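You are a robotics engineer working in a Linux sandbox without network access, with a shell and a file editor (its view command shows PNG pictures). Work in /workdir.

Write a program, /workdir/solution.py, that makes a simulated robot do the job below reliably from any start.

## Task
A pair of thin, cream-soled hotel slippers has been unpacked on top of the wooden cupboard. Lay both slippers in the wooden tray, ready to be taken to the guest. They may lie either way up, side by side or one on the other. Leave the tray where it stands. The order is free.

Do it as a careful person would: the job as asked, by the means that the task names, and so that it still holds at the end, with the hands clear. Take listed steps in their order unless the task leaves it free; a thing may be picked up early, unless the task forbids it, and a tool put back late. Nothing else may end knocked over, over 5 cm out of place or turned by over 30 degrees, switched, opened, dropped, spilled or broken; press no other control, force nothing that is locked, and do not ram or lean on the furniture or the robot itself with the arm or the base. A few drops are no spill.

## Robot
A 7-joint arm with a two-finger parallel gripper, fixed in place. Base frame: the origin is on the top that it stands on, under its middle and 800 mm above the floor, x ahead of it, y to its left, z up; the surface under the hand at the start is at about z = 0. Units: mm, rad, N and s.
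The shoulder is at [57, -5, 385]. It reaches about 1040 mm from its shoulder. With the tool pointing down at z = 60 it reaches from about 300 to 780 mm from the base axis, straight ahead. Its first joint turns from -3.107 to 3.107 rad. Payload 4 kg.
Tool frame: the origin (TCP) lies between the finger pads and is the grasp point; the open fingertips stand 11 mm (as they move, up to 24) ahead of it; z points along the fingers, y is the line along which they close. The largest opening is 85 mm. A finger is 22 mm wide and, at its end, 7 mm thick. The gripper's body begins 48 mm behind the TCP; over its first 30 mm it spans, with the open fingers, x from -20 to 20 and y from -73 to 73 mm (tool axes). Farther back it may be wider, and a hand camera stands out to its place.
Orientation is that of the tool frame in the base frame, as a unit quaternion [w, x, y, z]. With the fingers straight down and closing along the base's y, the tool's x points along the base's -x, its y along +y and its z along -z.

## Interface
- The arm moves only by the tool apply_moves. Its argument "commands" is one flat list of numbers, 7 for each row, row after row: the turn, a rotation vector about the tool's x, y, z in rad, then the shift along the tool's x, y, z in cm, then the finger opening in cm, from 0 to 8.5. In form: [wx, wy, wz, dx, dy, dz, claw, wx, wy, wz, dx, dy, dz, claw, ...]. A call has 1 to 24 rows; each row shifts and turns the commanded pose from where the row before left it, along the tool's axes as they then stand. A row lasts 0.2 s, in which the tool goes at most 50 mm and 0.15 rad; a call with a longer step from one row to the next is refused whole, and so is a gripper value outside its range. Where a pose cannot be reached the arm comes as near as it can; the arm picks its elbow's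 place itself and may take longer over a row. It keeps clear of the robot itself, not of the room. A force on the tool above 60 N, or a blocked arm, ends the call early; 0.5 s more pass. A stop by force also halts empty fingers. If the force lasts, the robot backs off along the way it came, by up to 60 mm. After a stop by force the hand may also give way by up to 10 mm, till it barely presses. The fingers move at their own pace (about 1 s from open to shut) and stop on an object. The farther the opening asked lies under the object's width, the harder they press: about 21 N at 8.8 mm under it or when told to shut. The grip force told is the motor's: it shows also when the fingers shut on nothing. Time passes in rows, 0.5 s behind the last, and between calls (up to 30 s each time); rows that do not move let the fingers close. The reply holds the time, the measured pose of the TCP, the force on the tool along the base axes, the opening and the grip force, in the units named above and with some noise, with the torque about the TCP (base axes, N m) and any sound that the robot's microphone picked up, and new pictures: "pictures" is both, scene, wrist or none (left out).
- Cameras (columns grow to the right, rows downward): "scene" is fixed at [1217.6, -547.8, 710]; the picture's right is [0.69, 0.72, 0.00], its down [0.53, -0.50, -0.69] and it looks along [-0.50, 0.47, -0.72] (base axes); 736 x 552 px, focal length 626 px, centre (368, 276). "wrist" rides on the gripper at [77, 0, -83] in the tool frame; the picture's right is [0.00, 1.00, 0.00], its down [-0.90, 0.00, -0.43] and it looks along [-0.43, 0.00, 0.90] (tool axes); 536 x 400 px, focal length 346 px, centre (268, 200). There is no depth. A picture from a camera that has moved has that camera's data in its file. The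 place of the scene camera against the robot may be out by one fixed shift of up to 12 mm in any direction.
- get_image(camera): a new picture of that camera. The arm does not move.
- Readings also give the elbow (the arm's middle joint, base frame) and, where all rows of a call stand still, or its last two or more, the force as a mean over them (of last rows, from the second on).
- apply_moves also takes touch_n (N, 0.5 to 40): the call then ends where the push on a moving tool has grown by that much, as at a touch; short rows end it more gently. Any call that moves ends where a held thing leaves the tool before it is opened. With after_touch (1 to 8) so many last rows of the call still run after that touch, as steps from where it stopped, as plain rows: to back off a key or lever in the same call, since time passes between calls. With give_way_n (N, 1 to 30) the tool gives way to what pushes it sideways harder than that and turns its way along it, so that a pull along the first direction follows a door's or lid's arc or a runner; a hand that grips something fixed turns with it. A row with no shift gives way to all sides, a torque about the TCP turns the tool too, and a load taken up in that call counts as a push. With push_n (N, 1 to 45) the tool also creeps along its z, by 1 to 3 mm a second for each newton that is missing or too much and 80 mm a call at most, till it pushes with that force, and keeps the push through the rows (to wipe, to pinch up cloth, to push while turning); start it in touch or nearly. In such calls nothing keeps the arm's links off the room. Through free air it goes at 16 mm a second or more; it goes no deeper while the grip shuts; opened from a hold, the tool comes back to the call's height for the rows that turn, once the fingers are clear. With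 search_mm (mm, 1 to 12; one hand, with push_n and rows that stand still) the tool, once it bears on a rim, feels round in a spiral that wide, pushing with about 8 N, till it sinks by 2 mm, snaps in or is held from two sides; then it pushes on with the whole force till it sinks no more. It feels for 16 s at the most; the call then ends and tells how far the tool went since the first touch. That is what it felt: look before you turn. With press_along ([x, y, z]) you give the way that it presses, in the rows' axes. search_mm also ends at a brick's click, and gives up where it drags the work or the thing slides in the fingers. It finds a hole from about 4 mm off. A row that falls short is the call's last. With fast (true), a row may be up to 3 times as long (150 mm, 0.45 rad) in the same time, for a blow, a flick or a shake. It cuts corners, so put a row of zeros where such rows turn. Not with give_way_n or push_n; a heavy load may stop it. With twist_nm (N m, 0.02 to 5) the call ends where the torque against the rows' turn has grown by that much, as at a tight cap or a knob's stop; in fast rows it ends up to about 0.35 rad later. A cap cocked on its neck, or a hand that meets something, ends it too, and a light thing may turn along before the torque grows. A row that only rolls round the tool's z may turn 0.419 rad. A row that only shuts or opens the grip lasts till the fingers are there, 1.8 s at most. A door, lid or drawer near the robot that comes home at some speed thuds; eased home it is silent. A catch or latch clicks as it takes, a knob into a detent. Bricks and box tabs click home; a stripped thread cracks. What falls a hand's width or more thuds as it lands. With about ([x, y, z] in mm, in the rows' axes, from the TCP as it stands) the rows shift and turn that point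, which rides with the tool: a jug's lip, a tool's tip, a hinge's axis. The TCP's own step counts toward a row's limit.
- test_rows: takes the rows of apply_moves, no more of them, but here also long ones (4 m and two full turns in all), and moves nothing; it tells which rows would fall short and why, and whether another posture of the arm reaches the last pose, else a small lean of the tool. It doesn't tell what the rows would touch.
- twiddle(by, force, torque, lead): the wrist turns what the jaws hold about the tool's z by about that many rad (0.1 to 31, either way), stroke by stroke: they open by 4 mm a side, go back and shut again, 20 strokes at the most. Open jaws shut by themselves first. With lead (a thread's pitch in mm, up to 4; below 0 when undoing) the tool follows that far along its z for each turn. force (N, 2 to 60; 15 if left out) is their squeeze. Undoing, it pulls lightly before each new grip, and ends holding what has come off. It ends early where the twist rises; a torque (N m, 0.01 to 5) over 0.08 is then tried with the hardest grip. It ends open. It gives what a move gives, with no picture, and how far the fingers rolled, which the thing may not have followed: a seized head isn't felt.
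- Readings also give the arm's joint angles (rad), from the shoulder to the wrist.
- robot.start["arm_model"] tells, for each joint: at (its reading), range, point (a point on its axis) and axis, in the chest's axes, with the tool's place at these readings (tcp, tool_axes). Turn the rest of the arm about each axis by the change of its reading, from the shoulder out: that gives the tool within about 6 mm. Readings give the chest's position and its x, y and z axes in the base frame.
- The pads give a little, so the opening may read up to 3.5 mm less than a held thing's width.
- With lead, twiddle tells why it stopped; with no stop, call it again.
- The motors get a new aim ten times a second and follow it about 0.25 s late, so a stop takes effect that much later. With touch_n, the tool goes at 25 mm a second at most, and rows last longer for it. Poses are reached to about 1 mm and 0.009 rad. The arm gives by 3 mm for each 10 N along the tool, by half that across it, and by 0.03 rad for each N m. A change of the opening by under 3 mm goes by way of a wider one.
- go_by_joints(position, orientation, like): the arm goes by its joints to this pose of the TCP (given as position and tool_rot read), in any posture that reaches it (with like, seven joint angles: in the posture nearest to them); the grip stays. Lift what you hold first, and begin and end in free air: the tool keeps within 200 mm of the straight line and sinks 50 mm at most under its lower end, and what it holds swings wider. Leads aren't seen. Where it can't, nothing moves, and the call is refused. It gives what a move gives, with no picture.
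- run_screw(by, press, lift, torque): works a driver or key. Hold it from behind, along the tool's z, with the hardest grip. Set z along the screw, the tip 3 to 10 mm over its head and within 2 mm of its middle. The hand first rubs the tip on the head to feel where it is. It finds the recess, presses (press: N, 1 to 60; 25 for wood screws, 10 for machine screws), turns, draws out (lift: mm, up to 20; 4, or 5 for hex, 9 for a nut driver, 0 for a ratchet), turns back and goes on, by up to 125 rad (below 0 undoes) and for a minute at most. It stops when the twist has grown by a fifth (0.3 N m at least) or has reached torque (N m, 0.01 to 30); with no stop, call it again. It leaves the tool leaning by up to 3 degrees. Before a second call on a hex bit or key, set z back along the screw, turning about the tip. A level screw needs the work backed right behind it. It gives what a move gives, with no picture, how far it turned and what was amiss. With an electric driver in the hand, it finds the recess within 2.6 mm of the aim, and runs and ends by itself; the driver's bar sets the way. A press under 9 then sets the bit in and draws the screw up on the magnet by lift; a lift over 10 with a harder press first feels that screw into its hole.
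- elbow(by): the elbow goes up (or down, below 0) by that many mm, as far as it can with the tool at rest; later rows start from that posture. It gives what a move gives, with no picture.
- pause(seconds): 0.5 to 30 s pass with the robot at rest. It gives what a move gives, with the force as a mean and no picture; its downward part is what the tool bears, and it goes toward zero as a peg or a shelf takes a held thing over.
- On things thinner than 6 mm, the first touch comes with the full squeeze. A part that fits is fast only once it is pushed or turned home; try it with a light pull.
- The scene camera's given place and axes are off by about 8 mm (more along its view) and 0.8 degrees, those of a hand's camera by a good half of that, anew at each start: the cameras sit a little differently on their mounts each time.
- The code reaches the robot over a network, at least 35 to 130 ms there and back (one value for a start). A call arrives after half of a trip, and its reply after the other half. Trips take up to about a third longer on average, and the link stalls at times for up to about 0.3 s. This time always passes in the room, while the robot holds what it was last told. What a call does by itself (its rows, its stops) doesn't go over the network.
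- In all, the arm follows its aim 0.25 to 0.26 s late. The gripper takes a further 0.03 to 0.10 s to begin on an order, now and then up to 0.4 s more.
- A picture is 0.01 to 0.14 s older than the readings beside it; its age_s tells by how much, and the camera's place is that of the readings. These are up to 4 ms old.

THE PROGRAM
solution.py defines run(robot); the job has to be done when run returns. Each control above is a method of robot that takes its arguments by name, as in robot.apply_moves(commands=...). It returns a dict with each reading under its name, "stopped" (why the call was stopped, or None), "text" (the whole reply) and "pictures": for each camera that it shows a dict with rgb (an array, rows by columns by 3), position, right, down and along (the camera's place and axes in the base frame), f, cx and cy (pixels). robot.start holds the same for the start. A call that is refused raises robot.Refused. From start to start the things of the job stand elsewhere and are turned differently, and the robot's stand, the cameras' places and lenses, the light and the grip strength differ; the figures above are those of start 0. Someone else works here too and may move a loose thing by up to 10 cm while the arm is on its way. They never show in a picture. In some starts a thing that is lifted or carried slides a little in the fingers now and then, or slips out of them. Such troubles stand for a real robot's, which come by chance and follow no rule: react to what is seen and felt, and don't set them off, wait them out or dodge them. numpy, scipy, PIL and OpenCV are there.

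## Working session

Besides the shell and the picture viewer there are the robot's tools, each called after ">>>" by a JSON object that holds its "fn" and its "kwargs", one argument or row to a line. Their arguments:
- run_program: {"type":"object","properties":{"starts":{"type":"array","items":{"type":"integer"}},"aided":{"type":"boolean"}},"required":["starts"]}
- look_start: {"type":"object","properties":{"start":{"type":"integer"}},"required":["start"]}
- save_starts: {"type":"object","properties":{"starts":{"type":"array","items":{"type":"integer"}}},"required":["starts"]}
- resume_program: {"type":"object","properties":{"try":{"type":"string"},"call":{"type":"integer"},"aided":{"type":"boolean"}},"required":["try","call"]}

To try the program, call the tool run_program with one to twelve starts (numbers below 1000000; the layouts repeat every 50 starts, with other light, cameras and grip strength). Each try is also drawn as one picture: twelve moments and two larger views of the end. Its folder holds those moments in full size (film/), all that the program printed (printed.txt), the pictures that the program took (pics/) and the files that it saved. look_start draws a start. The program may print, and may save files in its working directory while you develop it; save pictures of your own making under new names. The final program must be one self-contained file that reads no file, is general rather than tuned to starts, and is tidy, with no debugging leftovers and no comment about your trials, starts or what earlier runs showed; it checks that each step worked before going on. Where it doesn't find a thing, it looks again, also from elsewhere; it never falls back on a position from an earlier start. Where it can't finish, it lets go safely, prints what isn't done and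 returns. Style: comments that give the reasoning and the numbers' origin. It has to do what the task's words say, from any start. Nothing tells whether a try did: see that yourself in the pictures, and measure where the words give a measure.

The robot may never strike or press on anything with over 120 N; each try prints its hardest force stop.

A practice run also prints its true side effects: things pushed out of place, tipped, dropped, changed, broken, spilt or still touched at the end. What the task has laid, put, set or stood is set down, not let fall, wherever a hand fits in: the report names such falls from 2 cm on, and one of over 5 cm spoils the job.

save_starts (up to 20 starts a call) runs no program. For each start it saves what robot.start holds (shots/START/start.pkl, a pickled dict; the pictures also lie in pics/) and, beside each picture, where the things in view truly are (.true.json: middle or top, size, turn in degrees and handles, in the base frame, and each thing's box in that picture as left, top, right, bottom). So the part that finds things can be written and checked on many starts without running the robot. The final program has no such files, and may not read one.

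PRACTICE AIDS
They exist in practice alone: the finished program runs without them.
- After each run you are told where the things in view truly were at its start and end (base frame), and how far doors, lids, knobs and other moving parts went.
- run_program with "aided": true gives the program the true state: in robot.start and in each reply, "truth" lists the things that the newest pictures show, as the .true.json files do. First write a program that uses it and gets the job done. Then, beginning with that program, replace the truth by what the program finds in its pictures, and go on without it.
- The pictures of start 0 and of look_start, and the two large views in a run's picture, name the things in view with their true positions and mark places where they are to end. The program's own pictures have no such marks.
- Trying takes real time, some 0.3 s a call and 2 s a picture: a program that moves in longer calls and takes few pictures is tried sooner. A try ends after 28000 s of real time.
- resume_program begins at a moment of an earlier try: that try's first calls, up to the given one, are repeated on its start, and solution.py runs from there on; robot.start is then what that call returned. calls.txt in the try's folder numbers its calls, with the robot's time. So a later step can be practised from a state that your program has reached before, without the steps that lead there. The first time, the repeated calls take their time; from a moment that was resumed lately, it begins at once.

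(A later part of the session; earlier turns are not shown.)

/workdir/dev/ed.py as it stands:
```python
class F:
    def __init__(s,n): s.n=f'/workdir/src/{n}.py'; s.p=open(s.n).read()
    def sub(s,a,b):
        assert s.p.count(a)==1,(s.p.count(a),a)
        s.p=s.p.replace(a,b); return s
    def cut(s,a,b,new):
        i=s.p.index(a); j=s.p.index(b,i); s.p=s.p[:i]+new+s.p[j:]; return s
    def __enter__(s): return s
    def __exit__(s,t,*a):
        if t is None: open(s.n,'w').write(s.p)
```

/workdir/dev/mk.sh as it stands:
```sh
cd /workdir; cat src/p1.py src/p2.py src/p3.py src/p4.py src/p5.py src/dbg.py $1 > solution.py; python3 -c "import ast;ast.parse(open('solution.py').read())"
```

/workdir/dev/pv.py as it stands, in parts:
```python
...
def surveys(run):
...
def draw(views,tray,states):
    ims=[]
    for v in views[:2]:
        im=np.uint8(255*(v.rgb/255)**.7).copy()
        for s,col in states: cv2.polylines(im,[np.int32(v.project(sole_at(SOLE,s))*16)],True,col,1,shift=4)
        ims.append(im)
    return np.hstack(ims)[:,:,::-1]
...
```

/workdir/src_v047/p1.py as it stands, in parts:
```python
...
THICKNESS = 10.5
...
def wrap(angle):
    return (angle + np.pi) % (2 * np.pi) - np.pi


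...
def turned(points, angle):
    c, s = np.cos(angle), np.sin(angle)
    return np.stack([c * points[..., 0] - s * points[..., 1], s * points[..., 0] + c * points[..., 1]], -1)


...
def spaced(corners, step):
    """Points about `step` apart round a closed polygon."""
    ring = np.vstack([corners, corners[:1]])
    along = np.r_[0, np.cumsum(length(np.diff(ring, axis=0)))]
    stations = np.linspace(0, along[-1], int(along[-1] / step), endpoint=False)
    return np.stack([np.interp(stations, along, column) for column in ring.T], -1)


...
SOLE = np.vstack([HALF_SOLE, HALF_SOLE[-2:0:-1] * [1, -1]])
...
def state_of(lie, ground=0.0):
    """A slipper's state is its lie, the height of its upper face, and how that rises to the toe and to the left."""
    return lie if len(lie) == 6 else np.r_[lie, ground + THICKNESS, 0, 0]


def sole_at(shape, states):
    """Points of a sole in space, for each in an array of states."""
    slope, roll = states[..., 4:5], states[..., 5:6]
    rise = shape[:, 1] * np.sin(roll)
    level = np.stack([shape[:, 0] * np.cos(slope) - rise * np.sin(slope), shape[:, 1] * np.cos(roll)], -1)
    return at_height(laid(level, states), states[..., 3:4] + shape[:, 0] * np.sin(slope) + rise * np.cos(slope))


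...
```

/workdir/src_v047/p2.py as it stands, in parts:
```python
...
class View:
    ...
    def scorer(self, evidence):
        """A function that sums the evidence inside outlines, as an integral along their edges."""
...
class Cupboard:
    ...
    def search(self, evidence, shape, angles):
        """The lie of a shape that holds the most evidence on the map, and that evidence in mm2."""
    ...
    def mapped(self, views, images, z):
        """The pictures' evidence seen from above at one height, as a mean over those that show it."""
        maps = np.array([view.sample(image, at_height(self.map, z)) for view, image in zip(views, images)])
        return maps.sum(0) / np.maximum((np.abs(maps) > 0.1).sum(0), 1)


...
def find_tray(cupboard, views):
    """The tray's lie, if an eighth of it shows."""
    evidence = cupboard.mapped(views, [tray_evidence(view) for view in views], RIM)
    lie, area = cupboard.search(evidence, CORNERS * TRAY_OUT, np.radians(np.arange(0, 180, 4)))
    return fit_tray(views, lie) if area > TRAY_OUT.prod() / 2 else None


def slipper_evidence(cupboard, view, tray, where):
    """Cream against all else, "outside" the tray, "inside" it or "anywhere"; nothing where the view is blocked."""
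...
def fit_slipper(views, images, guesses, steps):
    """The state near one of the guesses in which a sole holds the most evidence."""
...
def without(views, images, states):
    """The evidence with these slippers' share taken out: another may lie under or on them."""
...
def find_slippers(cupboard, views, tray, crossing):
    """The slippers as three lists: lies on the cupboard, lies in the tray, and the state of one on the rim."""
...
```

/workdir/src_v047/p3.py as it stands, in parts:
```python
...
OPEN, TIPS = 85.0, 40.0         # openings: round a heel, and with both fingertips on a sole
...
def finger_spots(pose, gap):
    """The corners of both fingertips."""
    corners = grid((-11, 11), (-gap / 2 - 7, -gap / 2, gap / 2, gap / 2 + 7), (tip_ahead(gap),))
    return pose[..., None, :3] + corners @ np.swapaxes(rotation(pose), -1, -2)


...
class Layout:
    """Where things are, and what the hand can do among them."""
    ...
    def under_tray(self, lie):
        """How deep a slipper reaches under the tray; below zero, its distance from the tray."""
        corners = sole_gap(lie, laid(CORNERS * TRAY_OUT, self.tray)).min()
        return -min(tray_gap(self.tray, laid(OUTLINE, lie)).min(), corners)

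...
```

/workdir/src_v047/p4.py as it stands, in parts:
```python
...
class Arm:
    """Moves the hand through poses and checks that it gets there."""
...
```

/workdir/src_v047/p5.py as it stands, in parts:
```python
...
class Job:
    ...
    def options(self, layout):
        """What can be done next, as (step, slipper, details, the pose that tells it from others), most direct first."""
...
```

View /workdir/runs/050_start336/pics/203_wrist.png

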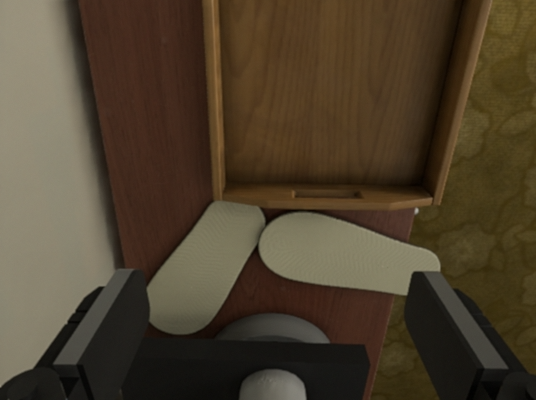

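```bash
cd /workdir && cat > dev/rp.py <<'E'
"""replay the decisions of a run from its pictures: python3 dev/rp.py RUN"""
import sys,pickle
exec(open('dev/pv.py').read().split("if __name__")[0])
exec(open('src/p4.py').read()+open('src/p5.py').read())
def trace(*a): pass
def f(l): return '(%d %d %d)'%(l[0],l[1],np.degrees(wrap(l[2])))
def apply(lie,a,b):
    pa,pb=[finger_spots(x,TIPS).mean(0)[:2] for x in(a,b)]; d=b[3]-a[3]
    return np.r_[pb+turned(lie[:2]-pa,d),lie[2]+d]
run=sys.argv[1]; c,G=surveys(run); print('cup',c.angle,c.left,c.right,c.wall_side)
job=Job.__new__(Job); job.just_slid=False; job.cupboard=c; LS=[]
for views in G:
    views=views[:2]; tray=find_tray(c,views); o,i,p=find_slippers(c,views,tray,None); L=Layout(c,tray,o,i,p); LS.append((tray,o,i))
    print('tray',f(tray),[f(s)+'u%d'%L.under_tray(s) for s in o],[f(s) for s in i])
    op=next(job.options(L),None)
    if op is None: print('   none'); continue
    step,lie,det,pose=op; job.just_slid=step==job.slide
    print('  ',step.__name__,f(lie),end=' ')
    if step==job.slide: print(f(apply(lie,det[0][0],det[0][-1])))
    elif step==job.pull:
        for a,b in det[1]: lie=apply(lie,a,b)
        print(len(det[1]),f(lie))
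    else: print(det[0])
pickle.dump(({k:v for k,v in c.__dict__.items()},LS),open('/tmp/rp.pkl','wb'))
E
python3 dev/rp.py runs/050_start336; grep -h "" runs/0*_start{36,236}/trace.txt 2>/dev/null | grep -E "^(t |pull|slide|pick)" | cut -c1-170 | tail -60
```

```text
cup -0.006119124770318757 228.0 -200.0 1
tray (559 -50 177) ['(322 -100 16)u109', '(357 59 177)u80'] []
   pull (322 -100 16) 3 (258 -114 16)
tray (550 -54 0) ['(269 -118 16)u64', '(312 56 173)u78'] []
   pull (269 -118 16) 3 (205 -135 16)
tray (542 -58 1) ['(216 -141 17)u17', '(259 54 164)u58'] []
   pull (216 -141 17) 2 (174 -130 17)
tray (541 -58 1) ['(170 -141 17)u-28', '(255 55 164)u55'] []
   slide (170 -141 17) (201 -111 107)
tray (540 -59 1) ['(225 -102 -102)u-41', '(254 56 165)u57'] []
   pull (254 56 165) 3 (199 97 153)
tray (540 -62 1) ['(223 -111 -103)u-41', '(211 98 150)u10'] []
   pull (211 98 150) 1 (189 103 150)
tray (540 -58 1) ['(223 -110 -103)u-41', '(191 105 150)u-10'] []
   none
t 20 q [-0.2  0.6 -0.3  0.9  0.2  1.5 -0.1] tray (566 -43 177) out (333 -93 16) (365 64 177) in
pull [332.6 -92.7  16.2] [328.  -93.5  37.5  12.4   0.    0. ]
t 74 q [-0.2  0.6 -0.3  0.9  0.2  1.5 -0.1] tray (560 -44 -1) out (280 -109 17) (322 63 173) in
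pull [ 279.5 -109.5   17.2] [334.8 -81.   37.5  -1.4   0.   -0. ]
t 129 q [-0.2  0.6 -0.3  1.   0.2  1.5 -0.1] tray (559 -44 -1) out (224 -110 18) (275 66 171) in
pull [ 224.5 -110.5   17.7] [323.9 -81.8  37.5  14.1   0.    0. ]
t 174 q [-0.2  0.6 -0.2  1.   0.1  1.5 -0.1] tray (559 -44 -1) out (172 -126 18) (275 66 171) in
pull [274.8  66.  170.5] [331.4  63.5  37.5 -16.2   0.   -0. ]
t 231 q [-0.2  0.6 -0.2  1.   0.1  1.5 -0.1] tray (559 -49 -0) out (172 -126 18) (235 112 155) in
pull [234.5 112.  155.1] [321.2  65.5  37.5  14.6   0.    0. ]
t 276 q [-0.2  0.6 -0.2  0.9  0.1  1.5 -0.1] tray (556 -51 1) out (197 108 150) (171 -126 18) in
slide [197.  107.7 150. ] [280.5 115.2  32.3 -15.   -4.8   1.3]
t 316 q [-0.1  0.6 -0.   1.   0.   1.5 -0. ] tray (554 -51 1) out (196 133 163) (171 -126 18) in
pick_and_lay [196.1 133.4 163.5] [292.9 104.7  11.  -16.5  -0.    0. ]
t 374 q [-0.1  0.2 -0.2  1.8  0.1  1.1 -0.1] tray (555 -51 1) out (172 -126 18) in (519 -30 173)
slide [ 171.7 -125.8   18.4] [259.5  20.3  32.9   3.4 -10.   -0.6]
t 413 q [-0.2  0.6 -0.2  1.   0.1  1.5 -0.1] tray (554 -51 1) out (263 -69 95) in (519 -30 173)
pick_and_lay [263.  -69.4  94.6] [ 271.1 -170.1   11.   -85.4   -0.     0. ]
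t 482 q [-0.2  0.3 -0.4  1.8  0.1  1.1 -0.1] tray (556 -52 1) out in (562 -79 180) (519 -31 170)
t 13 q [-0.2  0.6 -0.3  0.9  0.2  1.5 -0.1] tray (566 -44 177) out (333 -93 16) (365 63 177) in
pull [332.6 -92.9  16.2] [327.8 -94.1  37.5  12.1   0.    0. ]
t 68 q [-0.2  0.6 -0.3  0.9  0.2  1.5 -0.1] tray (557 -46 -1) out (291 -108 17) (329 62 174) in
pull [ 291.1 -107.9   17.1] [332.2 -89.5  37.5  -0.9   0.   -0. ]
t 121 q [-0.2  0.6 -0.3  1.   0.2  1.5 -0.1] tray (559 -46 -1) out (235 -108 17) (276 65 172) in
pull [ 234.7 -108.4   17.3] [333.8 -81.   37.5  -0.7   0.   -0. ]
t 166 q [-0.2  0.6 -0.3  1.   0.2  1.5 -0.1] tray (558 -46 -1) out (182 -111 19) (275 65 172) in
slide [ 182.  -110.6   18.9] [276.4 -37.4  32.9   3.9 -10.   -0.7]
t 201 q [-0.1  0.6 -0.   1.   0.   1.5  0. ] tray (558 -46 -1) out (243 -85 94) (274 69 170) in
pick_and_lay [243.5 -85.2  94.1] [ 250.8 -185.9   11.   -85.9   -0.     0. ]
t 267 q [-0.1  0.2 -0.2  1.8  0.1  1.1 -0.1] tray (557 -46 -1) out (275 68 171) in (520 -71 178)
pull [274.6  68.  170.5] [330.2  65.4  37.5 -15.7   0.   -0. ]
t 318 q [-0.2  0.6 -0.1  1.   0.1  1.5 -0. ] tray (559 -48 -1) out (231 113 156) in (521 -73 178)
pull [231.1 113.1 156.2] [322.4  70.2  37.5  14.1   0.    0. ]
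t 361 q [-0.2  0.6 -0.1  1.   0.1  1.5 -0. ] tray (556 -52 1) out (196 110 150) in (521 -78 179)
slide [195.7 110.3 149.9] [281.5 113.8  32.3  -7.6  -5.    0.7]
t 396 q [-0.1  0.6  0.1  1.  -0.   1.5  0. ] tray (556 -52 0) out (194 117 171) in (520 -78 179)
pick_and_lay [194.  117.2 170.8] [293.7 100.9  11.   -9.2  -0.    0. ]
t 457 q [ 0.   0.2 -0.1  1.8  0.   1.1 -0. ] tray (556 -52 1) out in (519 -78 180) (568 -30 173)
```

```bash
cd /workdir && cat > dev/rp2.py <<'E'
import sys,pickle
exec(open('dev/pv.py').read().split("if __name__")[0])
run=sys.argv[1]; c,G=surveys(run); views=G[int(sys.argv[2])][:2]
tray=find_tray(c,views); o,i,p=find_slippers(c,views,tray,None)
a=draw(views,tray,[(state_of(s),(255,0,255)) for s in o])
ev=[slipper_evidence(c,v,tray,'outside') for v in views]
b=np.hstack([np.uint8((e+1)*127) for e in ev]); cv2.imwrite('m0.png',np.vstack([a,np.dstack([b]*3)]))
for s in o:
    oth=[state_of(x) for x in o if x is not s]
    im=without(views,ev,oth); sc=[v.scorer(x) for v,x in zip(views,im)]
    for t in (0,np.pi):
        st=fit_slipper(views,im,[state_of(s+[0,0,t])],(3,3,.03,0,0,0)); print(st*[1,1,57.3,1,1,1],[int(k(sole_at(spaced(SOLE,1.5),st))) for k in sc])
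E
python3 dev/rp2.py runs/050_start336 -1
```

```text
[ 224. -110.  256.   10.    0.    0.] [7456, 4683]
[ 224. -115.  437.   10.    0.    0.] [8561, 5138]
[192. 105. 150.  10.   0.   0.] [8463, 4392]
[186. 106. 328.  10.   0.   0.] [7699, 3994]
```

View /workdir/m0.png

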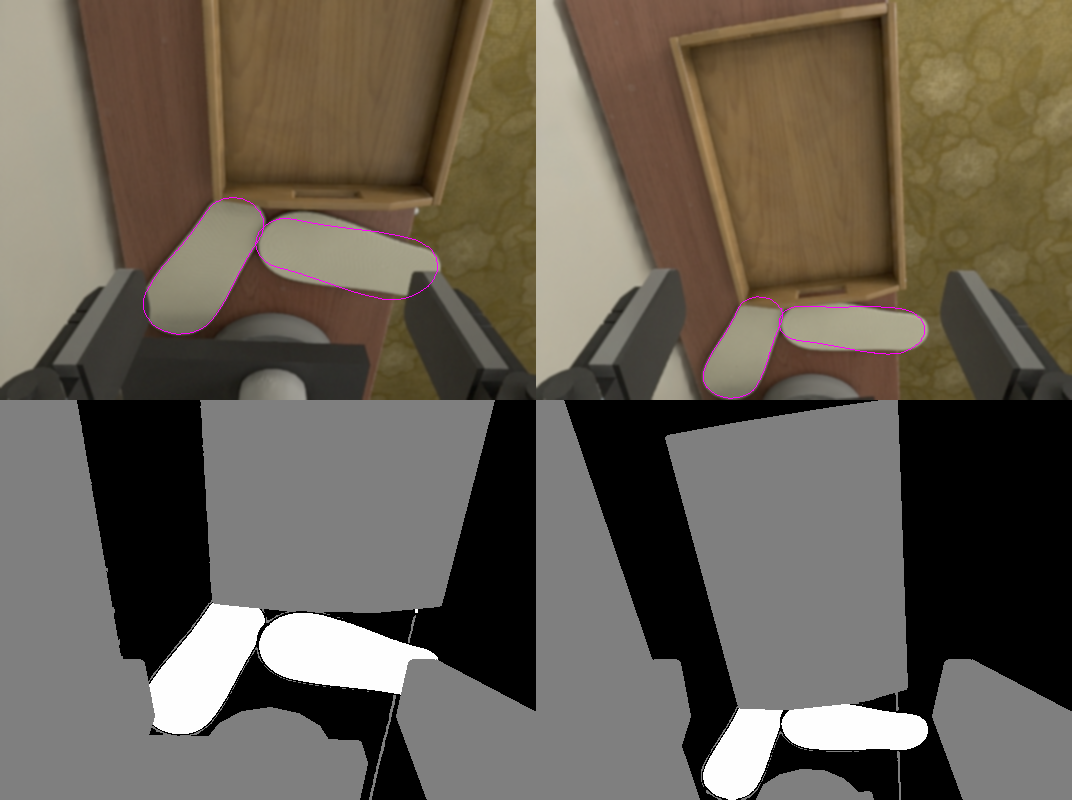

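```bash
cd /workdir && cd dev && python3 - <<'E'
from ed import F
with F('p2') as f:
    f.cut("    found, steps = [], (3, 3, 0.03, 0, 0, 0)\n","    return [state[:3] for state in found]",
'''    found = []
    while len(found) + len(perched) < 2:
        rest = without(views, images, found)
        lie, area = cupboard.search(cupboard.mapped(views, rest, ground + THICKNESS) * on_top, SOLE,
                                    np.radians(np.arange(0, 360, 6)))
        if area < 5000:
            break
        found.append(fit_flat(views, rest, state_of(lie, ground)))
    # Where the two touch, each misleads the other's fit until it is taken out.
    if len(found) == 2:
        for i in (0, 1):
            found[i] = fit_flat(views, without(views, images, [found[1 - i]]), found[i])
''')
    f.sub('''def without(views, images, states):''','''def fit_flat(views, images, guess):
    """Heel and toe differ only by a taper, so both ways round are tried."""
    return fit_slipper(views, images, [guess + [0, 0, turn, 0, 0, 0] for turn in (0, np.pi)], (3, 3, 0.03, 0, 0, 0))


def without(views, images, states):''')
E
cd .. && python3 dev/rp.py runs/050_start336; python3 dev/rp.py runs/050_start347; cat runs/050_start347/calls.txt | awk '{printf "%s:%s:%s ", $1,$2,substr($4,1,5)}'
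```

```text
cup -0.006119124770318757 228.0 -200.0 1
tray (559 -50 177) ['(322 -100 16)u109', '(357 59 177)u80'] []
   pull (322 -100 16) 3 (258 -114 16)
tray (550 -54 0) ['(269 -118 16)u64', '(312 56 173)u78'] []
   pull (269 -118 16) 3 (205 -135 16)
tray (542 -58 1) ['(216 -141 17)u17', '(259 54 164)u58'] []
   pull (216 -141 17) 2 (174 -130 17)
tray (541 -58 1) ['(170 -141 17)u-28', '(255 55 164)u55'] []
   slide (170 -141 17) (201 -111 107)
tray (540 -59 1) ['(223 -116 77)u-33', '(254 56 165)u57'] []
   pick_and_lay (223 -116 77) (np.float64(0.0), 3.141592653589793)
tray (540 -62 1) ['(224 -115 77)u-32', '(211 99 150)u10'] []
   pick_and_lay (224 -115 77) (np.float64(0.0), 3.141592653589793)
tray (540 -58 1) ['(223 -115 77)u-33', '(191 105 150)u-10'] []
   pick_and_lay (223 -115 77) (np.float64(0.0), 3.141592653589793)
cup 0.00899454197659505 276.0 -148.0 1
tray (550 52 136) ['(258 -38 12)u-3', '(190 99 158)u5'] []
   pull (258 -38 12) 1 (239 -50 12)
tray (551 51 136) ['(239 -52 13)u-25', '(190 99 158)u5'] []
   slide (239 -52 13) (284 -81 13)
tray (551 51 136) ['(280 -79 11)u-18', '(190 100 158)u4'] []
   pick_and_lay (280 -79 11) (np.float64(-0.4886921905584123), 0.0)
tray (551 51 136) ['(190 100 158)u4'] ['(544 60 -28)']
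   pull (190 100 158) 1 (177 101 150)
tray (551 50 136) ['(183 103 149)u-10'] ['(543 58 -28)']
   slide (183 103 149) (243 44 134)
tray (551 50 136) ['(241 47 135)u-25'] ['(543 59 -28)']
   pick_and_lay (241 47 135) (np.float64(0.0), 3.141592653589793)
tray (551 50 136) ['(232 57 135)u-26'] ['(543 58 -28)']
   slide (232 57 135) (247 27 135)
tray (551 51 136) ['(246 27 135)u-33'] ['(542 58 -28)']
   pick_and_lay (246 27 135) (np.float64(0.0), 3.141592653589793)
tray (551 51 136) [] ['(538 18 136)', '(543 58 -27)']
   none
1:0.8:apply 2:5.0:apply 3:8.0:apply 4:9.1:apply 5:10.2:apply 6:10.3:get_i 7:12.6:apply 8:13.7:apply 9:13.9:get_i 10:21.4:test_ 11:24.7:apply 12:24.8:get_i 13:25.7:get_i 14:27.3:apply 15:28.2:apply 16:31.4:apply 17:34.1:apply 18:35.0:apply 19:37.2:apply 20:38.7:apply 21:39.5:apply 22:41.6:apply 23:42.4:apply 24:43.3:apply 25:44.5:apply 26:46.0:apply 27:46.2:get_i 28:49.4:apply 29:50.4:apply 30:50.6:get_i 31:52.9:apply 32:54.0:apply 33:54.1:get_i 34:60.9:test_ 35:64.4:apply 36:64.6:get_i 37:65.3:get_i 38:67.0:apply 39:70.4:apply 40:72.7:apply 41:73.5:apply 42:76.3:apply 43:78.0:apply 44:79.1:apply 45:80.5:apply 46:80.7:get_i 47:83.9:apply 48:84.9:apply 49:85.0:get_i 50:87.4:apply 51:88.5:apply 52:88.6:get_i 53:92.4:test_ 54:96.9:apply 55:97.0:get_i 56:97.8:get_i 57:98.8:apply 58:102.3:apply 59:103.4:apply 60:105.5:apply 61:107.3:apply 62:108.6:apply 63:110.1:apply 64:111.5:apply 65:113.6:apply 66:113.8:get_i 67:127.8:apply 68:129.9:apply 69:130.1:get_i 70:132.5:apply 71:137.3:apply 72:138.2:apply 73:139.2:apply 74:141.5:apply 75:142.8:apply 76:144.0:apply 77:145.1:apply 78:145.2:get_i 79:148.5:apply 80:149.6:apply 81:149.7:get_i 82:152.0:apply 83:153.1:apply 84:153.2:get_i 85:158.3:test_ 86:162.0:apply 87:162.1:get_i 88:163.0:get_i 89:164.6:apply 90:165.4:apply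 91:168.6:apply 92:171.7:apply 93:172.5:apply 94:174.8:apply 95:176.2:apply 96:177.1:apply 97:179.1:apply 98:180.0:apply 99:180.8:apply 100:182.1:apply 101:183.5:apply 102:183.7:get_i 103:187.0:apply 104:188.1:apply 105:188.2:get_i 106:190.6:apply 107:191.7:apply 108:191.8:get_i 109:198.8:test_ 110:200.4:go_by 111:202.3:go_by 112:206.0:apply 113:206.1:get_i 114:207.0:get_i 115:208.6:apply 116:211.9:apply 117:214.6:apply 118:215.4:apply 119:219.9:apply 120:221.1:apply 121:222.7:apply 122:224.1:apply 123:225.6:apply 124:225.7:get_i 125:227.9:go_by 126:230.6:apply 127:231.7:apply 128:231.8:get_i 129:234.3:apply 130:235.4:apply 131:235.5:get_i 132:239.6:test_ 133:241.1:go_by 134:244.7:apply 135:244.8:get_i 136:245.4:get_i 137:246.4:apply 138:249.9:apply 139:251.0:apply 140:253.2:apply 141:255.1:apply 142:256.3:apply 143:257.8:apply 144:259.4:apply 145:261.6:apply 146:261.7:get_i 147:265.0:apply 148:266.6:go_by 149:268.1:go_by 150:269.7:go_by 151:271.8:apply 152:275.1:apply 153:276.1:apply 154:278.4:apply 155:279.7:apply 156:280.9:apply 157:282.2:apply 158:282.4:get_i 159:286.0:apply 160:287.0:apply 161:287.2:get_i 162:289.7:apply 163:290.7:apply 164:290.9:get_i 165:300.3:test_ 166:301.8:go_by 167:305.5:apply 168:305.7:get_i 169:306.7:get_i 170:308.3:apply 171:311.6:apply 172:314.4:apply 173:315.3:apply 174:318.1:apply 175:319.8:apply 176:321.0:apply 177:322.5:apply 178:322.6:get_i 179:326.5:apply 180:327.5:apply 181:327.7:get_i 182:330.4:apply 183:331.5:apply 184:331.7:get_i 185:335.2:test_ 186:336.6:go_by 187:340.1:apply 188:340.3:get_i 189:341.1:get_i 190:342.1:apply 191:345.6:apply 192:346.7:apply 193:348.9:apply 194:350.8:apply 195:352.0:apply 196:353.9:apply 197:355.6:apply 198:357.7:apply 199:357.9:get_i 200:371.0:apply 201:371.1:get_i 202:373.5:apply 203:378.3:apply 204:379.1:apply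 205:380.1:apply 206:382.4:apply 207:383.7:apply 208:384.9:apply 209:386.1:apply 210:386.2:get_i 211:389.8:apply 212:390.9:apply 213:391.0:get_i 214:392.4:go_by 215:394.1:go_by 216:396.4:apply 217:397.5:apply 218:397.6:get_i 219:401.8:apply 
```

View /workdir/runs/050_start347/film.png

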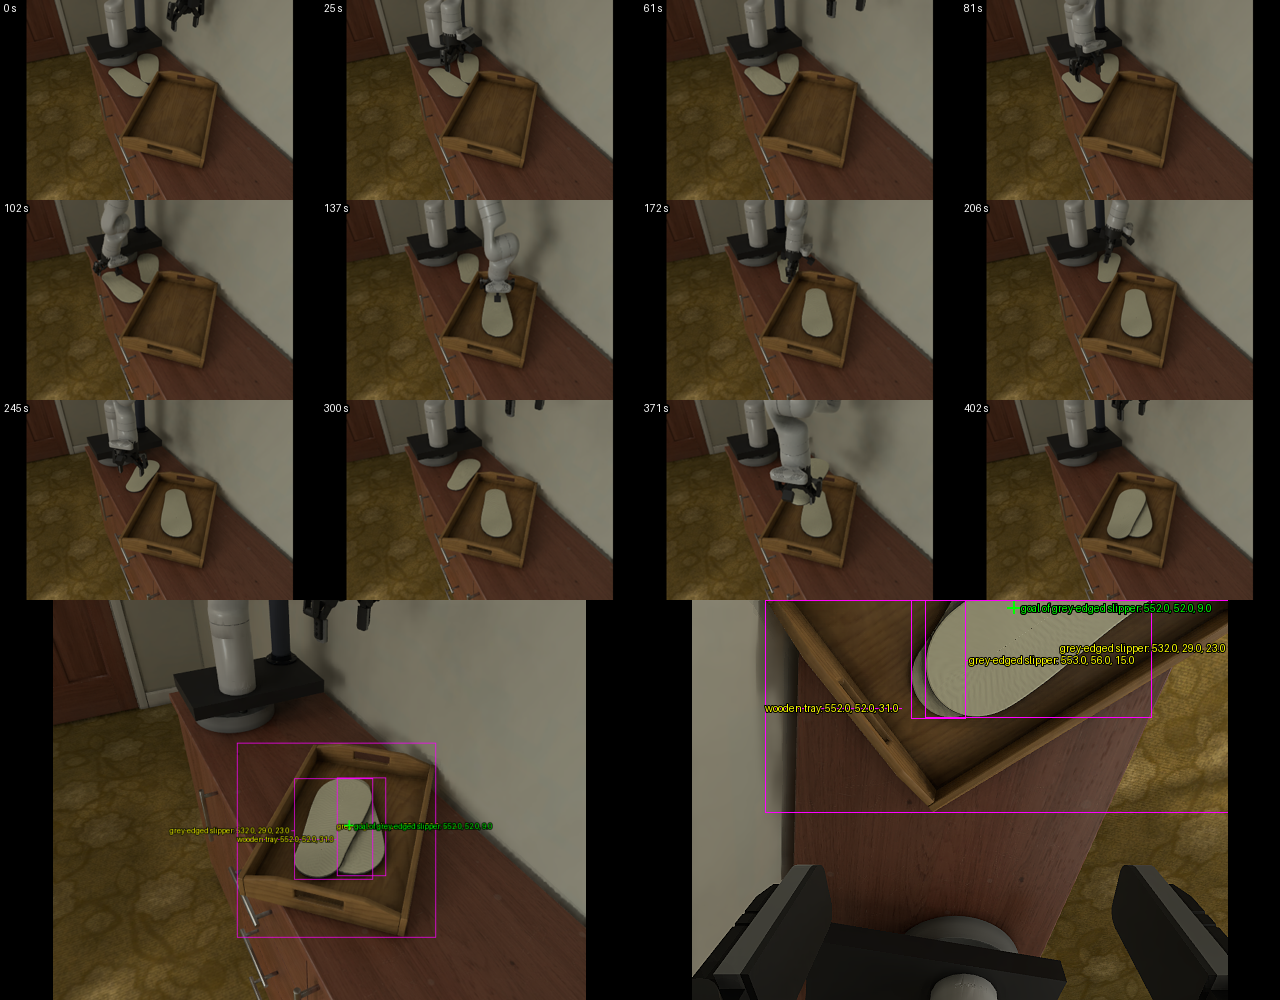

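```bash
cd /workdir && cat > solution.py <<'E'
def run(robot):
    s = robot.start
    print({k: s[k] for k in s if k not in ("pictures", "arm_model", "text", "truth")})
    print(s["text"][:600])
    print(s.get("arm_model"))
E
```

```text
(no output)
```

>>> {"fn": "resume_program", "kwargs": {
  "try": "050_start347",
  "call": 145
}}

```text
start 347: the program ran to its end; ended at 262 s after 0 calls; force stops 0; side effects: spare grey upper is still touched; picture: runs/051_start347/film.png
truly, at the start (base frame, mm): grey-edged slipper middle [269.0, -33.0, 6.0]; tea tray top [553.0, 53.0, 12.0], turned 136.0 degrees; grey-edged slipper middle [181.0, 108.0, 6.0]; wooden tray middle [553.0, 53.0, 34.0], turned 136.0 degrees
truly, at the end (base frame, mm): grey-edged slipper middle [556.0, 59.0, 15.0]; tea tray top [552.0, 50.0, 9.0], turned 137.0 degrees; grey-edged slipper middle [239.0, 67.0, 178.0]; wooden tray middle [552.0, 50.0, 31.0], turned 137.0 degrees; top amenity cupboard drawer middle [500.0, 4.0, -170.0], slid to 0.0 (shut 0.0, open 308.0)
truly, parts that move: top amenity cupboard drawer slides from 0 (shut) to 308 (open) mm: 0 at the start, 0 to 0 on the way, 0 at the end; left amenity cupboard door turns from 0 (shut) to 108 (open) degrees: 0 at the start, 0 to 0 on the way, 0 at the end
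{'stopped': None, 't': 261.6, 'position': [327.2, -24.2, 180.9], 'tool_rot': [-0.04, 0.922, -0.373, -0.098], 'contact_force': [0.7, -0.8, 0.1], 'wrist_torque': [-0.02, 0.0, -0.01], 'finger_gap': 71.8, 'grip_force': 24.0, 'joint angles': [0.515, 0.634, 1.038, 2.257, 2.37, -0.93, -2.831], 'elbow': [285.6, 117.3, 721.8], "joints allow a turn about the tool's z of": [0.873, -6.283], 'chest position': [-0.2, -0.0, 384.8], 'chest axes': [[1.0, 0.0, 0.0], [0.0, 1.0, 0.0], [0.0, 0.0, 1.0]]}
t: 261.6
position: [327.2, -24.2, 180.9]
tool_rot: [-0.04, 0.922, -0.373, -0.098]
contact_force: [0.7, -0.8, 0.1]
wrist_torque: [-0.02, 0.0, -0.01]
finger_gap: 71.8
grip_force: 24.0
joint angles: [0.515, 0.634, 1.038, 2.257, 2.37, -0.93, -2.831]
elbow: [285.6, 117.3, 721.8]
joints allow a turn about the tool's z of: [0.873, -6.283]
chest position: [-0.2, -0.0, 384.8]
chest axes: [[1.0, 0.0, 0.0], [0.0, 1.0, 0.0], [0.0, 0.0, 1.0]]
{'at': [-0.01833, 0.38432, -0.63897, 1.90573, 0.2803, 0.94091, 2.38883], 'range': [[-3.05433, 3.05433], [-2.19911, 2.19911], [-3.05433, 3.05433], [0.03491, 2.53073], [-3.05433, 3.05433], [-2.04204, 2.04204], [-3.05433, 3.05433]], 'point': [[60.0, 0.0, -128.3], [59.9, -5.4, 0.0], [138.6, -13.2, 195.1], [214.1, -9.5, 391.5], [333.6, 110.9, 270.2], [395.9, 169.5, 207.8], [395.8, 169.7, 40.3]], 'axis': [[0.0, 0.0, 1.0], [0.0184, 0.9998, 0.0], [-0.3749, 0.0069, -0.9271], [-0.5381, 0.8127, 0.2236], [-0.5897, -0.5525, 0.589], [-0.6837, 0.7298, 0.0], [0.0, 0.0, 1.0]], 'slides': [False, False, False, False, False, False, False], 'tcp': [395.8, 169.7, -101.7], 'tool_axes': [[-1.0, 0.0, 0.0], [0.0, 1.0, 0.0], [0.0, 0.0, -1.0]]}
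```

>>> {"fn": "resume_program", "kwargs": {
  "try": "050_start347",
  "call": 147
}}

```text
start 347: the program ran to its end; ended at 265 s after 0 calls; force stops 0; side effects: spare grey upper is still touched; picture: runs/052_start347/film.png
truly, at the start (base frame, mm): grey-edged slipper middle [269.0, -33.0, 6.0]; tea tray top [553.0, 53.0, 12.0], turned 136.0 degrees; grey-edged slipper middle [181.0, 108.0, 6.0]; wooden tray middle [553.0, 53.0, 34.0], turned 136.0 degrees
truly, at the end (base frame, mm): grey-edged slipper middle [556.0, 59.0, 15.0]; tea tray top [552.0, 50.0, 9.0], turned 137.0 degrees; grey-edged slipper middle [240.0, 67.0, 175.0]; wooden tray middle [552.0, 50.0, 31.0], turned 137.0 degrees; top amenity cupboard drawer middle [500.0, 4.0, -170.0], slid to 0.0 (shut 0.0, open 308.0)
truly, parts that move: top amenity cupboard drawer slides from 0 (shut) to 308 (open) mm: 0 at the start, 0 to 0 on the way, 0 at the end
{'stopped': 'stopped in row 1: the arm was blocked; the commanded pose is now the measured one', 't': 265.0, 'position': [328.0, -25.2, 181.5], 'tool_rot': [-0.037, 0.921, -0.377, -0.095], 'contact_force': [0.5, -0.6, 0.0], 'wrist_torque': [-0.03, -0.01, -0.01], 'finger_gap': 71.8, 'grip_force': 23.9, 'joint angles': [0.691, 1.236, 1.744, 2.262, 2.086, -1.625, -2.335], 'elbow': [376.6, 244.3, 517.8], "joints allow a turn about the tool's z of": [0.873, -6.283], 'the forearm leant on something, up to 40 N': '', 'chest position': [-0.2, -0.0, 384.8], 'chest axes': [[1.0, 0.0, -0.0001], [0.0, 1.0, 0.0001], [0.0001, -0.0001, 1.0]], 'stops so far': 1, 'stopped in row 1': 'the arm was blocked; the commanded pose is now the measured one'}
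t: 265.0
position: [328.0, -25.2, 181.5]
tool_rot: [-0.037, 0.921, -0.377, -0.095]
contact_force: [0.5, -0.6, 0.0]
wrist_torque: [-0.03, -0.01, -0.01]
finger_gap: 71.8
grip_force: 23.9
joint angles: [0.691, 1.236, 1.744, 2.262, 2.086, -1.625, -2.335]
elbow: [376.6, 244.3, 517.8]
joints allow a turn about the tool's z of: [0.873, -6.283]
the forearm leant on something, up to 40 N
chest position: [-0.2, -0.0, 384.8]
chest axes: [[1.0, 0.0, -0.0001], [0.0, 1.0, 0.0001], [0.0001, -0.0001, 1.0]]
stops so far: 1
stopped in row 1: the arm was blocked; the commanded pose is now the measured one
{'at': [-0.01833, 0.38432, -0.63897, 1.90573, 0.2803, 0.94091, 2.38883], 'range': [[-3.05433, 3.05433], [-2.19911, 2.19911], [-3.05433, 3.05433], [0.03491, 2.53073], [-3.05433, 3.05433], [-2.04204, 2.04204], [-3.05433, 3.05433]], 'point': [[60.0, 0.0, -128.3], [59.9, -5.4, 0.0], [138.6, -13.2, 195.1], [214.1, -9.5, 391.5], [333.6, 110.9, 270.2], [395.9, 169.5, 207.8], [395.8, 169.7, 40.3]], 'axis': [[0.0, 0.0, 1.0], [0.0184, 0.9998, 0.0], [-0.3749, 0.0069, -0.9271], [-0.5381, 0.8127, 0.2236], [-0.5897, -0.5525, 0.589], [-0.6837, 0.7298, 0.0], [0.0, 0.0, 1.0]], 'slides': [False, False, False, False, False, False, False], 'tcp': [395.8, 169.7, -101.7], 'tool_axes': [[-1.0, 0.0, 0.0], [0.0, 1.0, 0.0], [0.0, 0.0, -1.0]]}
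```

```bash
cd /workdir && python3 - <<'E'
import glob,re
n=0
for t in sorted(glob.glob('runs/0[2-4]*/trace.txt')):
    for l in open(t):
        m=re.match(r't (\d+) q \[(.*?)\]',l)
        if m:
            q=list(map(float,m.group(2).split())); n+=1
            if q[5]<0.3 or abs(q[4])>1.3 or abs(q[2])>1.2: print(t,m.group(1),q)
print(n)
E
cat dev/flip.py | head -40; cat dev/gbj.py | head -40
cat > dev/jl.py <<'E'

_init2 = Arm.__init__
def _logged2(self, robot):
    _init2(self, robot)
    def wrapcall(name):
        g = getattr(robot, name)
        def f(**k):
            r = g(**k)
            trace("      J", name[:5], r["t"], np.round(r["joint angles"], 2).tolist(), np.round(r["position"]).tolist(), np.round(r["elbow"]).tolist(), *(["like", np.round(k["like"], 2).tolist()] if "like" in k else []), *[x for x in r if "leant" in x])
            return r
        setattr(robot, name, f)
    wrapcall("apply_moves"); wrapcall("go_by_joints")
Arm.__init__ = _logged2
E
sh dev/mk.sh dev/jl.py
```

```text
runs/024_start133/trace.txt 15 [3.1, -0.7, 2.8, 0.9, 0.2, 1.2, -0.1]
runs/024_start133/trace.txt 79 [2.9, -0.3, 2.6, 1.8, 0.2, 1.1, -0.1]
runs/024_start133/trace.txt 148 [2.9, -0.3, 2.6, 1.8, 0.2, 1.1, -0.1]
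runs/038_start1000/trace.txt 21 [2.7, -1.1, 1.4, 1.0, 1.5, 1.5, -0.5]
659


def run(robot):
    arm = Arm(robot); L = arm.linkage
    q = lambda: np.array(arm.reply["joint angles"])
    trace("start", q(), arm.aim)
    b = -0.5
    for name, lean in (("down", 0), ("level", 1.3)):
        pose = np.r_[SHOULDER[:2] + (350 + 310 * np.sin(lean)) * unit(b), 800 - 310 * np.cos(lean), b, lean * unit(b)]
        try: arm.go(pose, pose)
        except Setback as e: trace("setback", e)
        arm.take_stock(); trace(name, q(), arm.aim, arm.reply["t"])
        std = np.array([b, 0.1, 0, 1.5, 0, 1.55 - lean, 0])
        for label, like in (("std", std), ("shoulder", std * [1, -1, 1, 1, 1, 1, 1] + [3, 0, 2.8, 0, 0, 0, 0]), ("std", std),
                            ("wrist", std * [1, 1, 1, 1, 1, -1, 1] + [0, 0, 0, 0, 2.8, 0, -2.8]), ("std", std)):
            q0 = q()
            try:
                arm.reply = robot.go_by_joints(position=arm.reply["position"], orientation=arm.reply["tool_rot"], like=like.tolist())
            except robot.Refused as e:
                trace("  ", label, "refused", str(e)[:200]); continue
            arm.take_stock()
            trace("  ", label, q(), arm.reply["t"], "stray", max(length(L.chain(x)[2] - arm.aim[:3]) for x in np.linspace(q0, q(), 9)).round(), arm.reply["stopped"], arm.reply["text"][:100].replace("\n", "|"))


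def run(robot):
    import json
    arm = Arm(robot)
    rng = np.random.default_rng(int(robot.start["pictures"]["scene"]["rgb"].sum()) % 1000)
    log = []
    def rec(tag): log.append(dict(tag=tag, q=arm.reply["joint angles"], aim=arm.aim.tolist(), elbow=arm.reply["elbow"], t=arm.reply["t"]))
    rec("start")
    n = 0
    while n < 40:
        xy = np.r_[rng.uniform(230, 600), rng.uniform(-150, 20)]
        h = bearing(xy) + rng.uniform(-2.4, 3.2) * (rng.random() < .5)
        p = leaned_into_reach(np.r_[xy, rng.uniform(90, 200), h, rng.uniform(0, .5) * unit(rng.normal() * .7)])
        way = np.array(arm.steps([p], 46, .14))
        if not in_reach(way).all() or plate_gap(hand_at(way, OPEN)).min() < 15 or not arm.can([p]): continue
        n += 1
        try:
            if rng.random() < .4 or arm.reply["elbow"][1] > 100:
                arm.set_elbow(rng.uniform(-.6, .1)); rec("set")
            arm.go(p); rec("go")
        except Setback as e:
            print(e); rec("set")
    json.dump(dict(model=robot.start["arm_model"], log=log), open("log.json", "w"))
```

>>> {"fn": "run_program", "kwargs": {
  "starts": [347,336]
}}

```text
start 347: the program ran to its end; ended at 302 s after 161 calls; force stops 0; side effects: none; picture: runs/053_start347/film.png
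truly, at the start (base frame, mm): grey-edged slipper middle [269.0, -33.0, 6.0]; tea tray top [553.0, 53.0, 12.0], turned 136.0 degrees; grey-edged slipper middle [181.0, 108.0, 6.0]; wooden tray middle [553.0, 53.0, 34.0], turned 136.0 degrees
truly, at the end (base frame, mm): grey-edged slipper middle [554.0, 56.0, 15.0]; tea tray top [552.0, 52.0, 9.0], turned 136.0 degrees; grey-edged slipper middle [533.0, 16.0, 22.0]; wooden tray middle [552.0, 52.0, 31.0], turned 136.0 degrees
truly, parts that move: top amenity cupboard drawer slides from 0 (shut) to 308 (open) mm: 0 at the start, 0 to 0 on the way, 0 at the end; left amenity cupboard door turns from 0 (shut) to 108 (open) degrees: 0 at the start, 0 to 0 on the way, 0 at the end
Both slippers lie in the tray.

start 336: the program ran to its end; ended at 471 s after 263 calls; force stops 0; side effects: none; picture: runs/053_start336/film.png
truly, at the start (base frame, mm): grey-edged slipper middle [339.0, -91.0, 6.0]; tea tray top [564.0, -45.0, 14.0], turned 177.0 degrees; grey-edged slipper middle [352.0, 65.0, 6.0]; wooden tray middle [564.0, -45.0, 36.0], turned 177.0 degrees
truly, at the end (base frame, mm): grey-edged slipper middle [504.0, -79.0, 15.0]; tea tray top [555.0, -60.0, 9.0], turned -178.0 degrees; grey-edged slipper middle [552.0, -38.0, 21.0]; wooden tray middle [555.0, -60.0, 31.0], turned -178.0 degrees
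truly, parts that move: top amenity cupboard drawer slides from 0 (shut) to 308 (open) mm: 0 at the start, 0 to 0 on the way, 0 at the end; left amenity cupboard door turns from 0 (shut) to 108 (open) degrees: 0 at the start, 0 to 0 on the way, 0 at the end; middle amenity cupboard drawer slides from 0 (shut) to 308 (open) mm: 0 at the start, 0 to 0 on the way, 0 at the end
Both slippers lie in the tray.
```

```bash
cd /workdir && cut -c1-190 runs/053_start347/trace.txt | grep -vE "^      h " | sed -n '95,260p'
```

```text
      J apply 172.8 [0.41, 0.9, 0.1, 2.42, 0.37, -0.1, 0.1] [301.0, 72.0, 29.0] [363.0, 124.0, 650.0]
   press level -3.1 [0.4, -0.1, 0.6]
      J apply 173.6 [0.41, 0.9, 0.1, 2.43, 0.37, -0.12, 0.1] [299.0, 73.0, 29.0] [363.0, 124.0, 650.0]
      J apply 175.9 [0.38, 0.92, 0.12, 2.5, 0.32, -0.24, 0.06] [285.0, 60.0, 28.0] [373.0, 122.0, 642.0]
   pulled [7.4, 5.7, 16.3] [6.1 4.2 6. ]
      J apply 177.2 [0.38, 0.9, 0.12, 2.5, 0.32, -0.19, 0.05] [281.0, 57.0, 33.0] [370.0, 117.0, 645.0]
   stop: stopped in row 3: the held thing left the tool; the commanded pose is now the measured one
      J apply 178.1 [0.38, 0.89, 0.11, 2.49, 0.32, -0.17, 0.05] [283.0, 59.0, 36.0] [367.0, 115.0, 650.0]
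      J apply 180.2 [0.41, 0.87, 0.08, 2.41, 0.36, -0.07, 0.09] [304.0, 79.0, 36.0] [358.0, 123.0, 654.0]
   back [-2.0, -1.1, 1.5]
      J apply 181.1 [0.41, 0.87, 0.09, 2.42, 0.37, -0.09, 0.1] [301.0, 75.0, 36.0] [360.0, 120.0, 655.0]
      J apply 181.9 [0.4, 0.87, 0.1, 2.44, 0.37, -0.11, 0.1] [296.0, 70.0, 37.0] [358.0, 123.0, 653.0]
      J apply 183.3 [0.3, 0.61, -0.04, 2.44, 0.36, 0.18, 0.11] [296.0, 71.0, 109.0] [290.0, 66.0, 729.0]
      J apply 184.8 [0.3, 0.61, -0.04, 2.44, 0.36, 0.18, 0.12] [296.0, 71.0, 110.0] [289.0, 65.0, 730.0]
      J apply 188.8 [0.1, 0.26, -0.14, 1.74, 0.04, 1.15, -0.03] [440.0, 83.0, 353.0] [165.0, 2.0, 793.0]
      J apply 189.8 [0.1, 0.26, -0.14, 1.74, 0.04, 1.15, -0.03] [440.0, 83.0, 353.0] [165.0, 2.0, 793.0]
      J apply 192.3 [0.08, 0.68, -0.07, 0.81, 0.05, 1.61, -0.02] [647.0, 63.0, 430.0] [324.0, 14.0, 711.0]
      J apply 193.6 [0.08, 0.68, -0.07, 0.81, 0.05, 1.61, -0.02] [647.0, 64.0, 430.0] [321.0, 15.0, 712.0]
t 194 q [ 0.1  0.7 -0.1  0.8  0.   1.6 -0. ] tray (552 51 136) out (183 103 149) in (545 58 -28)
slide [182.9 102.8 149.3] [303.8 -19.1  32.3 -45.7  -3.5   3.6]
      J apply 205.7 [-0.02, 0.61, -0.11, 2.44, -0.28, 0.31, -0.33] [258.0, 58.0, 118.0] [303.0, -11.0, 728.0]
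   tray change [0.2 0.  0. ] free
   close [-1.   2.1] z 10 sole 94/94
      J apply 208.3 [-0.02, 0.61, -0.11, 2.44, -0.28, 0.32, -0.33] [258.0, 58.0, 118.0] [303.0, -11.0, 728.0]
      J apply 211.8 [-0.07, 0.88, -0.16, 2.43, -0.29, 0.06, -0.29] [262.0, 56.0, 47.0] [383.0, -29.0, 652.0]
      J apply 214.8 [-0.08, 0.94, -0.17, 2.42, -0.29, 0.0, -0.29] [260.0, 56.0, 30.0] [399.0, -32.0, 632.0]
   press level -3.2 [0.2, 0.5, 1.4]
      J apply 215.6 [-0.07, 0.95, -0.17, 2.42, -0.29, 0.0, -0.29] [261.0, 56.0, 30.0] [400.0, -30.0, 633.0]
      J apply 219.9 [-0.25, 0.92, -0.13, 2.45, -0.3, -0.16, -0.32] [300.0, -17.0, 28.0] [386.0, -85.0, 641.0]
   slid [-2.7, 5.2, 14.8] [-3.3  2.3  2.9]
      J apply 221.2 [-0.24, 0.88, -0.12, 2.44, -0.31, -0.12, -0.32] [303.0, -19.0, 37.0] [375.0, -83.0, 651.0]
   stop: stopped in row 4: the held thing left the tool; the commanded pose is now the measured one
      J apply 222.7 [-0.22, 0.8, -0.09, 2.45, -0.32, -0.04, -0.32] [305.0, -20.0, 59.0] [353.0, -73.0, 676.0]
      J apply 223.9 [-0.16, 0.6, -0.01, 2.45, -0.31, 0.17, -0.33] [304.0, -20.0, 110.0] [294.0, -43.0, 729.0]
      J apply 225.4 [-0.16, 0.61, -0.01, 2.45, -0.32, 0.17, -0.33] [304.0, -20.0, 109.0] [294.0, -41.0, 730.0]
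      J apply 229.2 [0.18, 0.25, -0.06, 1.75, 0.02, 1.15, -0.03] [437.0, 87.0, 352.0] [162.0, 14.0, 793.0]
      J apply 230.2 [0.18, 0.25, -0.06, 1.75, 0.02, 1.14, -0.03] [437.0, 87.0, 352.0] [162.0, 11.0, 794.0]
      J apply 232.8 [0.1, 0.68, 0.01, 0.79, -0.01, 1.62, 0.01] [649.0, 58.0, 432.0] [322.0, 18.0, 713.0]
      J apply 233.8 [0.1, 0.68, 0.0, 0.8, -0.01, 1.62, 0.01] [649.0, 58.0, 432.0] [324.0, 22.0, 713.0]
t 234 q [ 0.1  0.7  0.   0.8 -0.   1.6  0. ] tray (552 51 136) out (240 42 136) in (545 58 -28)
pick_and_lay [240.4  42.2 135.9] [313.  -28.   11.  -44.1  -0.    0. ]
      J apply 243.1 [-0.14, 0.63, 0.02, 2.44, -0.25, 0.07, -0.36] [328.0, -40.0, 101.0] [304.0, -36.0, 724.0]
   tray change [-0.   0.2 -0. ] free
   close [0.  1.2] z 10 sole 70/70
      J apply 245.1 [-0.13, 0.64, 0.03, 2.43, -0.25, 0.07, -0.36] [330.0, -42.0, 99.0] [308.0, -39.0, 721.0]
      J apply 248.7 [-0.2, 0.91, -0.05, 2.42, -0.24, -0.19, -0.36] [329.0, -43.0, 26.0] [381.0, -68.0, 640.0]
      J apply 249.7 [-0.21, 0.91, -0.06, 2.42, -0.23, -0.2, -0.36] [330.0, -43.0, 25.0] [384.0, -74.0, 643.0]
      J apply 251.8 [-0.22, 0.96, -0.07, 2.41, -0.23, -0.24, -0.37] [329.0, -41.0, 11.0] [396.0, -78.0, 623.0]
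   down [0.2 0.7 0. ] [0.1, 0.2, 1.1]
      J apply 253.7 [-0.19, 0.98, -0.09, 2.47, -0.25, -0.31, -0.39] [313.0, -27.0, 11.0] [401.0, -71.0, 621.0]
      J apply 255.0 [-0.18, 0.97, -0.09, 2.47, -0.26, -0.3, -0.4] [313.0, -27.0, 14.0] [400.0, -68.0, 623.0]
   gap 75.4 31.6 [0.2, -1.4, 12.6]
      J apply 256.4 [-0.18, 0.9, -0.08, 2.48, -0.26, -0.25, -0.39] [313.0, -28.0, 33.0] [382.0, -63.0, 648.0]
      J apply 258.1 [-0.12, 0.71, -0.01, 2.46, -0.29, -0.04, -0.38] [323.0, -28.0, 81.0] [331.0, -37.0, 706.0]
      J apply 260.1 [-0.2, 0.44, 0.06, 2.24, -0.22, 0.65, -0.34] [325.0, -30.0, 181.0] [234.0, -41.0, 766.0]
      J apply 273.1 [-0.13, 0.94, 0.1, 1.12, -0.2, 1.26, -0.49] [624.0, -60.0, 182.0] [396.0, -45.0, 634.0]
   tray change [ 1.3  0.8 -0.5] held
      J apply 275.8 [-0.02, 0.91, 0.15, 1.41, -0.16, 0.83, -0.53] [620.0, -58.0, 120.0] [391.0, -15.0, 642.0]
      J apply 280.5 [-0.04, 1.07, 0.13, 1.4, -0.18, 0.68, -0.52] [621.0, -57.0, 32.0] [430.0, -19.0, 590.0]
   laid [-0.2 -0.1 11.8] True [-0.9, 0.0, 1.9] 71.9
      J apply 281.3 [-0.03, 1.07, 0.13, 1.41, -0.18, 0.68, -0.52] [621.0, -55.0, 33.0] [430.0, -17.0, 587.0]
      J apply 282.4 [-0.03, 1.07, 0.13, 1.41, -0.18, 0.68, -0.52] [621.0, -56.0, 33.0] [431.0, -18.0, 585.0]
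   open 85.3 0.0
      J apply 284.7 [-0.04, 1.03, 0.14, 1.36, -0.18, 0.76, -0.52] [631.0, -65.0, 62.0] [417.0, -22.0, 602.0]
      J apply 285.9 [-0.04, 1.03, 0.14, 1.36, -0.18, 0.76, -0.52] [631.0, -65.0, 62.0] [417.0, -22.0, 602.0]
      J apply 287.2 [-0.04, 1.03, 0.14, 1.36, -0.18, 0.76, -0.52] [631.0, -65.0, 62.0] [417.0, -22.0, 602.0]
      J apply 288.4 [-0.04, 0.95, 0.15, 1.36, -0.16, 0.85, -0.52] [632.0, -66.0, 109.0] [406.0, -18.0, 629.0]
      J apply 292.1 [0.1, 0.67, -0.02, 0.81, 0.02, 1.61, -0.02] [645.0, 64.0, 433.0] [319.0, 21.0, 716.0]
      J apply 293.1 [0.1, 0.67, -0.02, 0.81, 0.02, 1.61, -0.02] [646.0, 64.0, 432.0] [319.0, 21.0, 716.0]
      J apply 295.6 [0.14, 0.24, -0.09, 1.76, 0.02, 1.14, -0.02] [436.0, 85.0, 354.0] [160.0, 11.0, 797.0]
      J apply 296.7 [0.14, 0.24, -0.09, 1.76, 0.02, 1.14, -0.02] [436.0, 85.0, 354.0] [160.0, 10.0, 794.0]
t 297 q [ 0.1  0.2 -0.1  1.8  0.   1.1 -0. ] tray (552 51 137) out in (539 8 141) (545 58 -28)
      J apply 302.2 [0.14, 0.24, -0.09, 1.76, 0.02, 1.14, -0.02] [436.0, 85.0, 354.0] [160.0, 10.0, 794.0]
```

```bash
cd /workdir && cat > solution.py <<'E'
def run(robot):
    s = robot.start
    print("Q", s["t"], s["joint angles"], s["position"], s["elbow"], s["tool_rot"])
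E
```

```text
(no output)
```

>>> {"fn": "resume_program", "kwargs": {
  "try": "050_start347",
  "call": 111
}}

```text
start 347: the program ran to its end; ended at 202 s after 0 calls; force stops 0; side effects: none; picture: runs/054_start347/film.png
truly, at the start (base frame, mm): grey-edged slipper middle [269.0, -33.0, 6.0]; tea tray top [553.0, 53.0, 12.0], turned 136.0 degrees; grey-edged slipper middle [181.0, 108.0, 6.0]; wooden tray middle [553.0, 53.0, 34.0], turned 136.0 degrees
truly, at the end (base frame, mm): grey-edged slipper middle [556.0, 59.0, 15.0]; tea tray top [552.0, 50.0, 9.0], turned 137.0 degrees; grey-edged slipper middle [175.0, 115.0, 6.0]; wooden tray middle [552.0, 50.0, 31.0], turned 137.0 degrees
truly, parts that move: top amenity cupboard drawer slides from 0 (shut) to 308 (open) mm: 0 at the start, 0 to 0 on the way, 0 at the end; left amenity cupboard door turns from 0 (shut) to 108 (open) degrees: 0 at the start, 0 to 0 on the way, 0 at the end
Q 202.2 [-0.141, 0.756, -0.675, 0.782, 0.45, 1.667, -0.213] [648.1, 59.6, 431.1] [341.5, -46.4, 693.3] [-0.005, 0.998, 0.052, 0.021]
```

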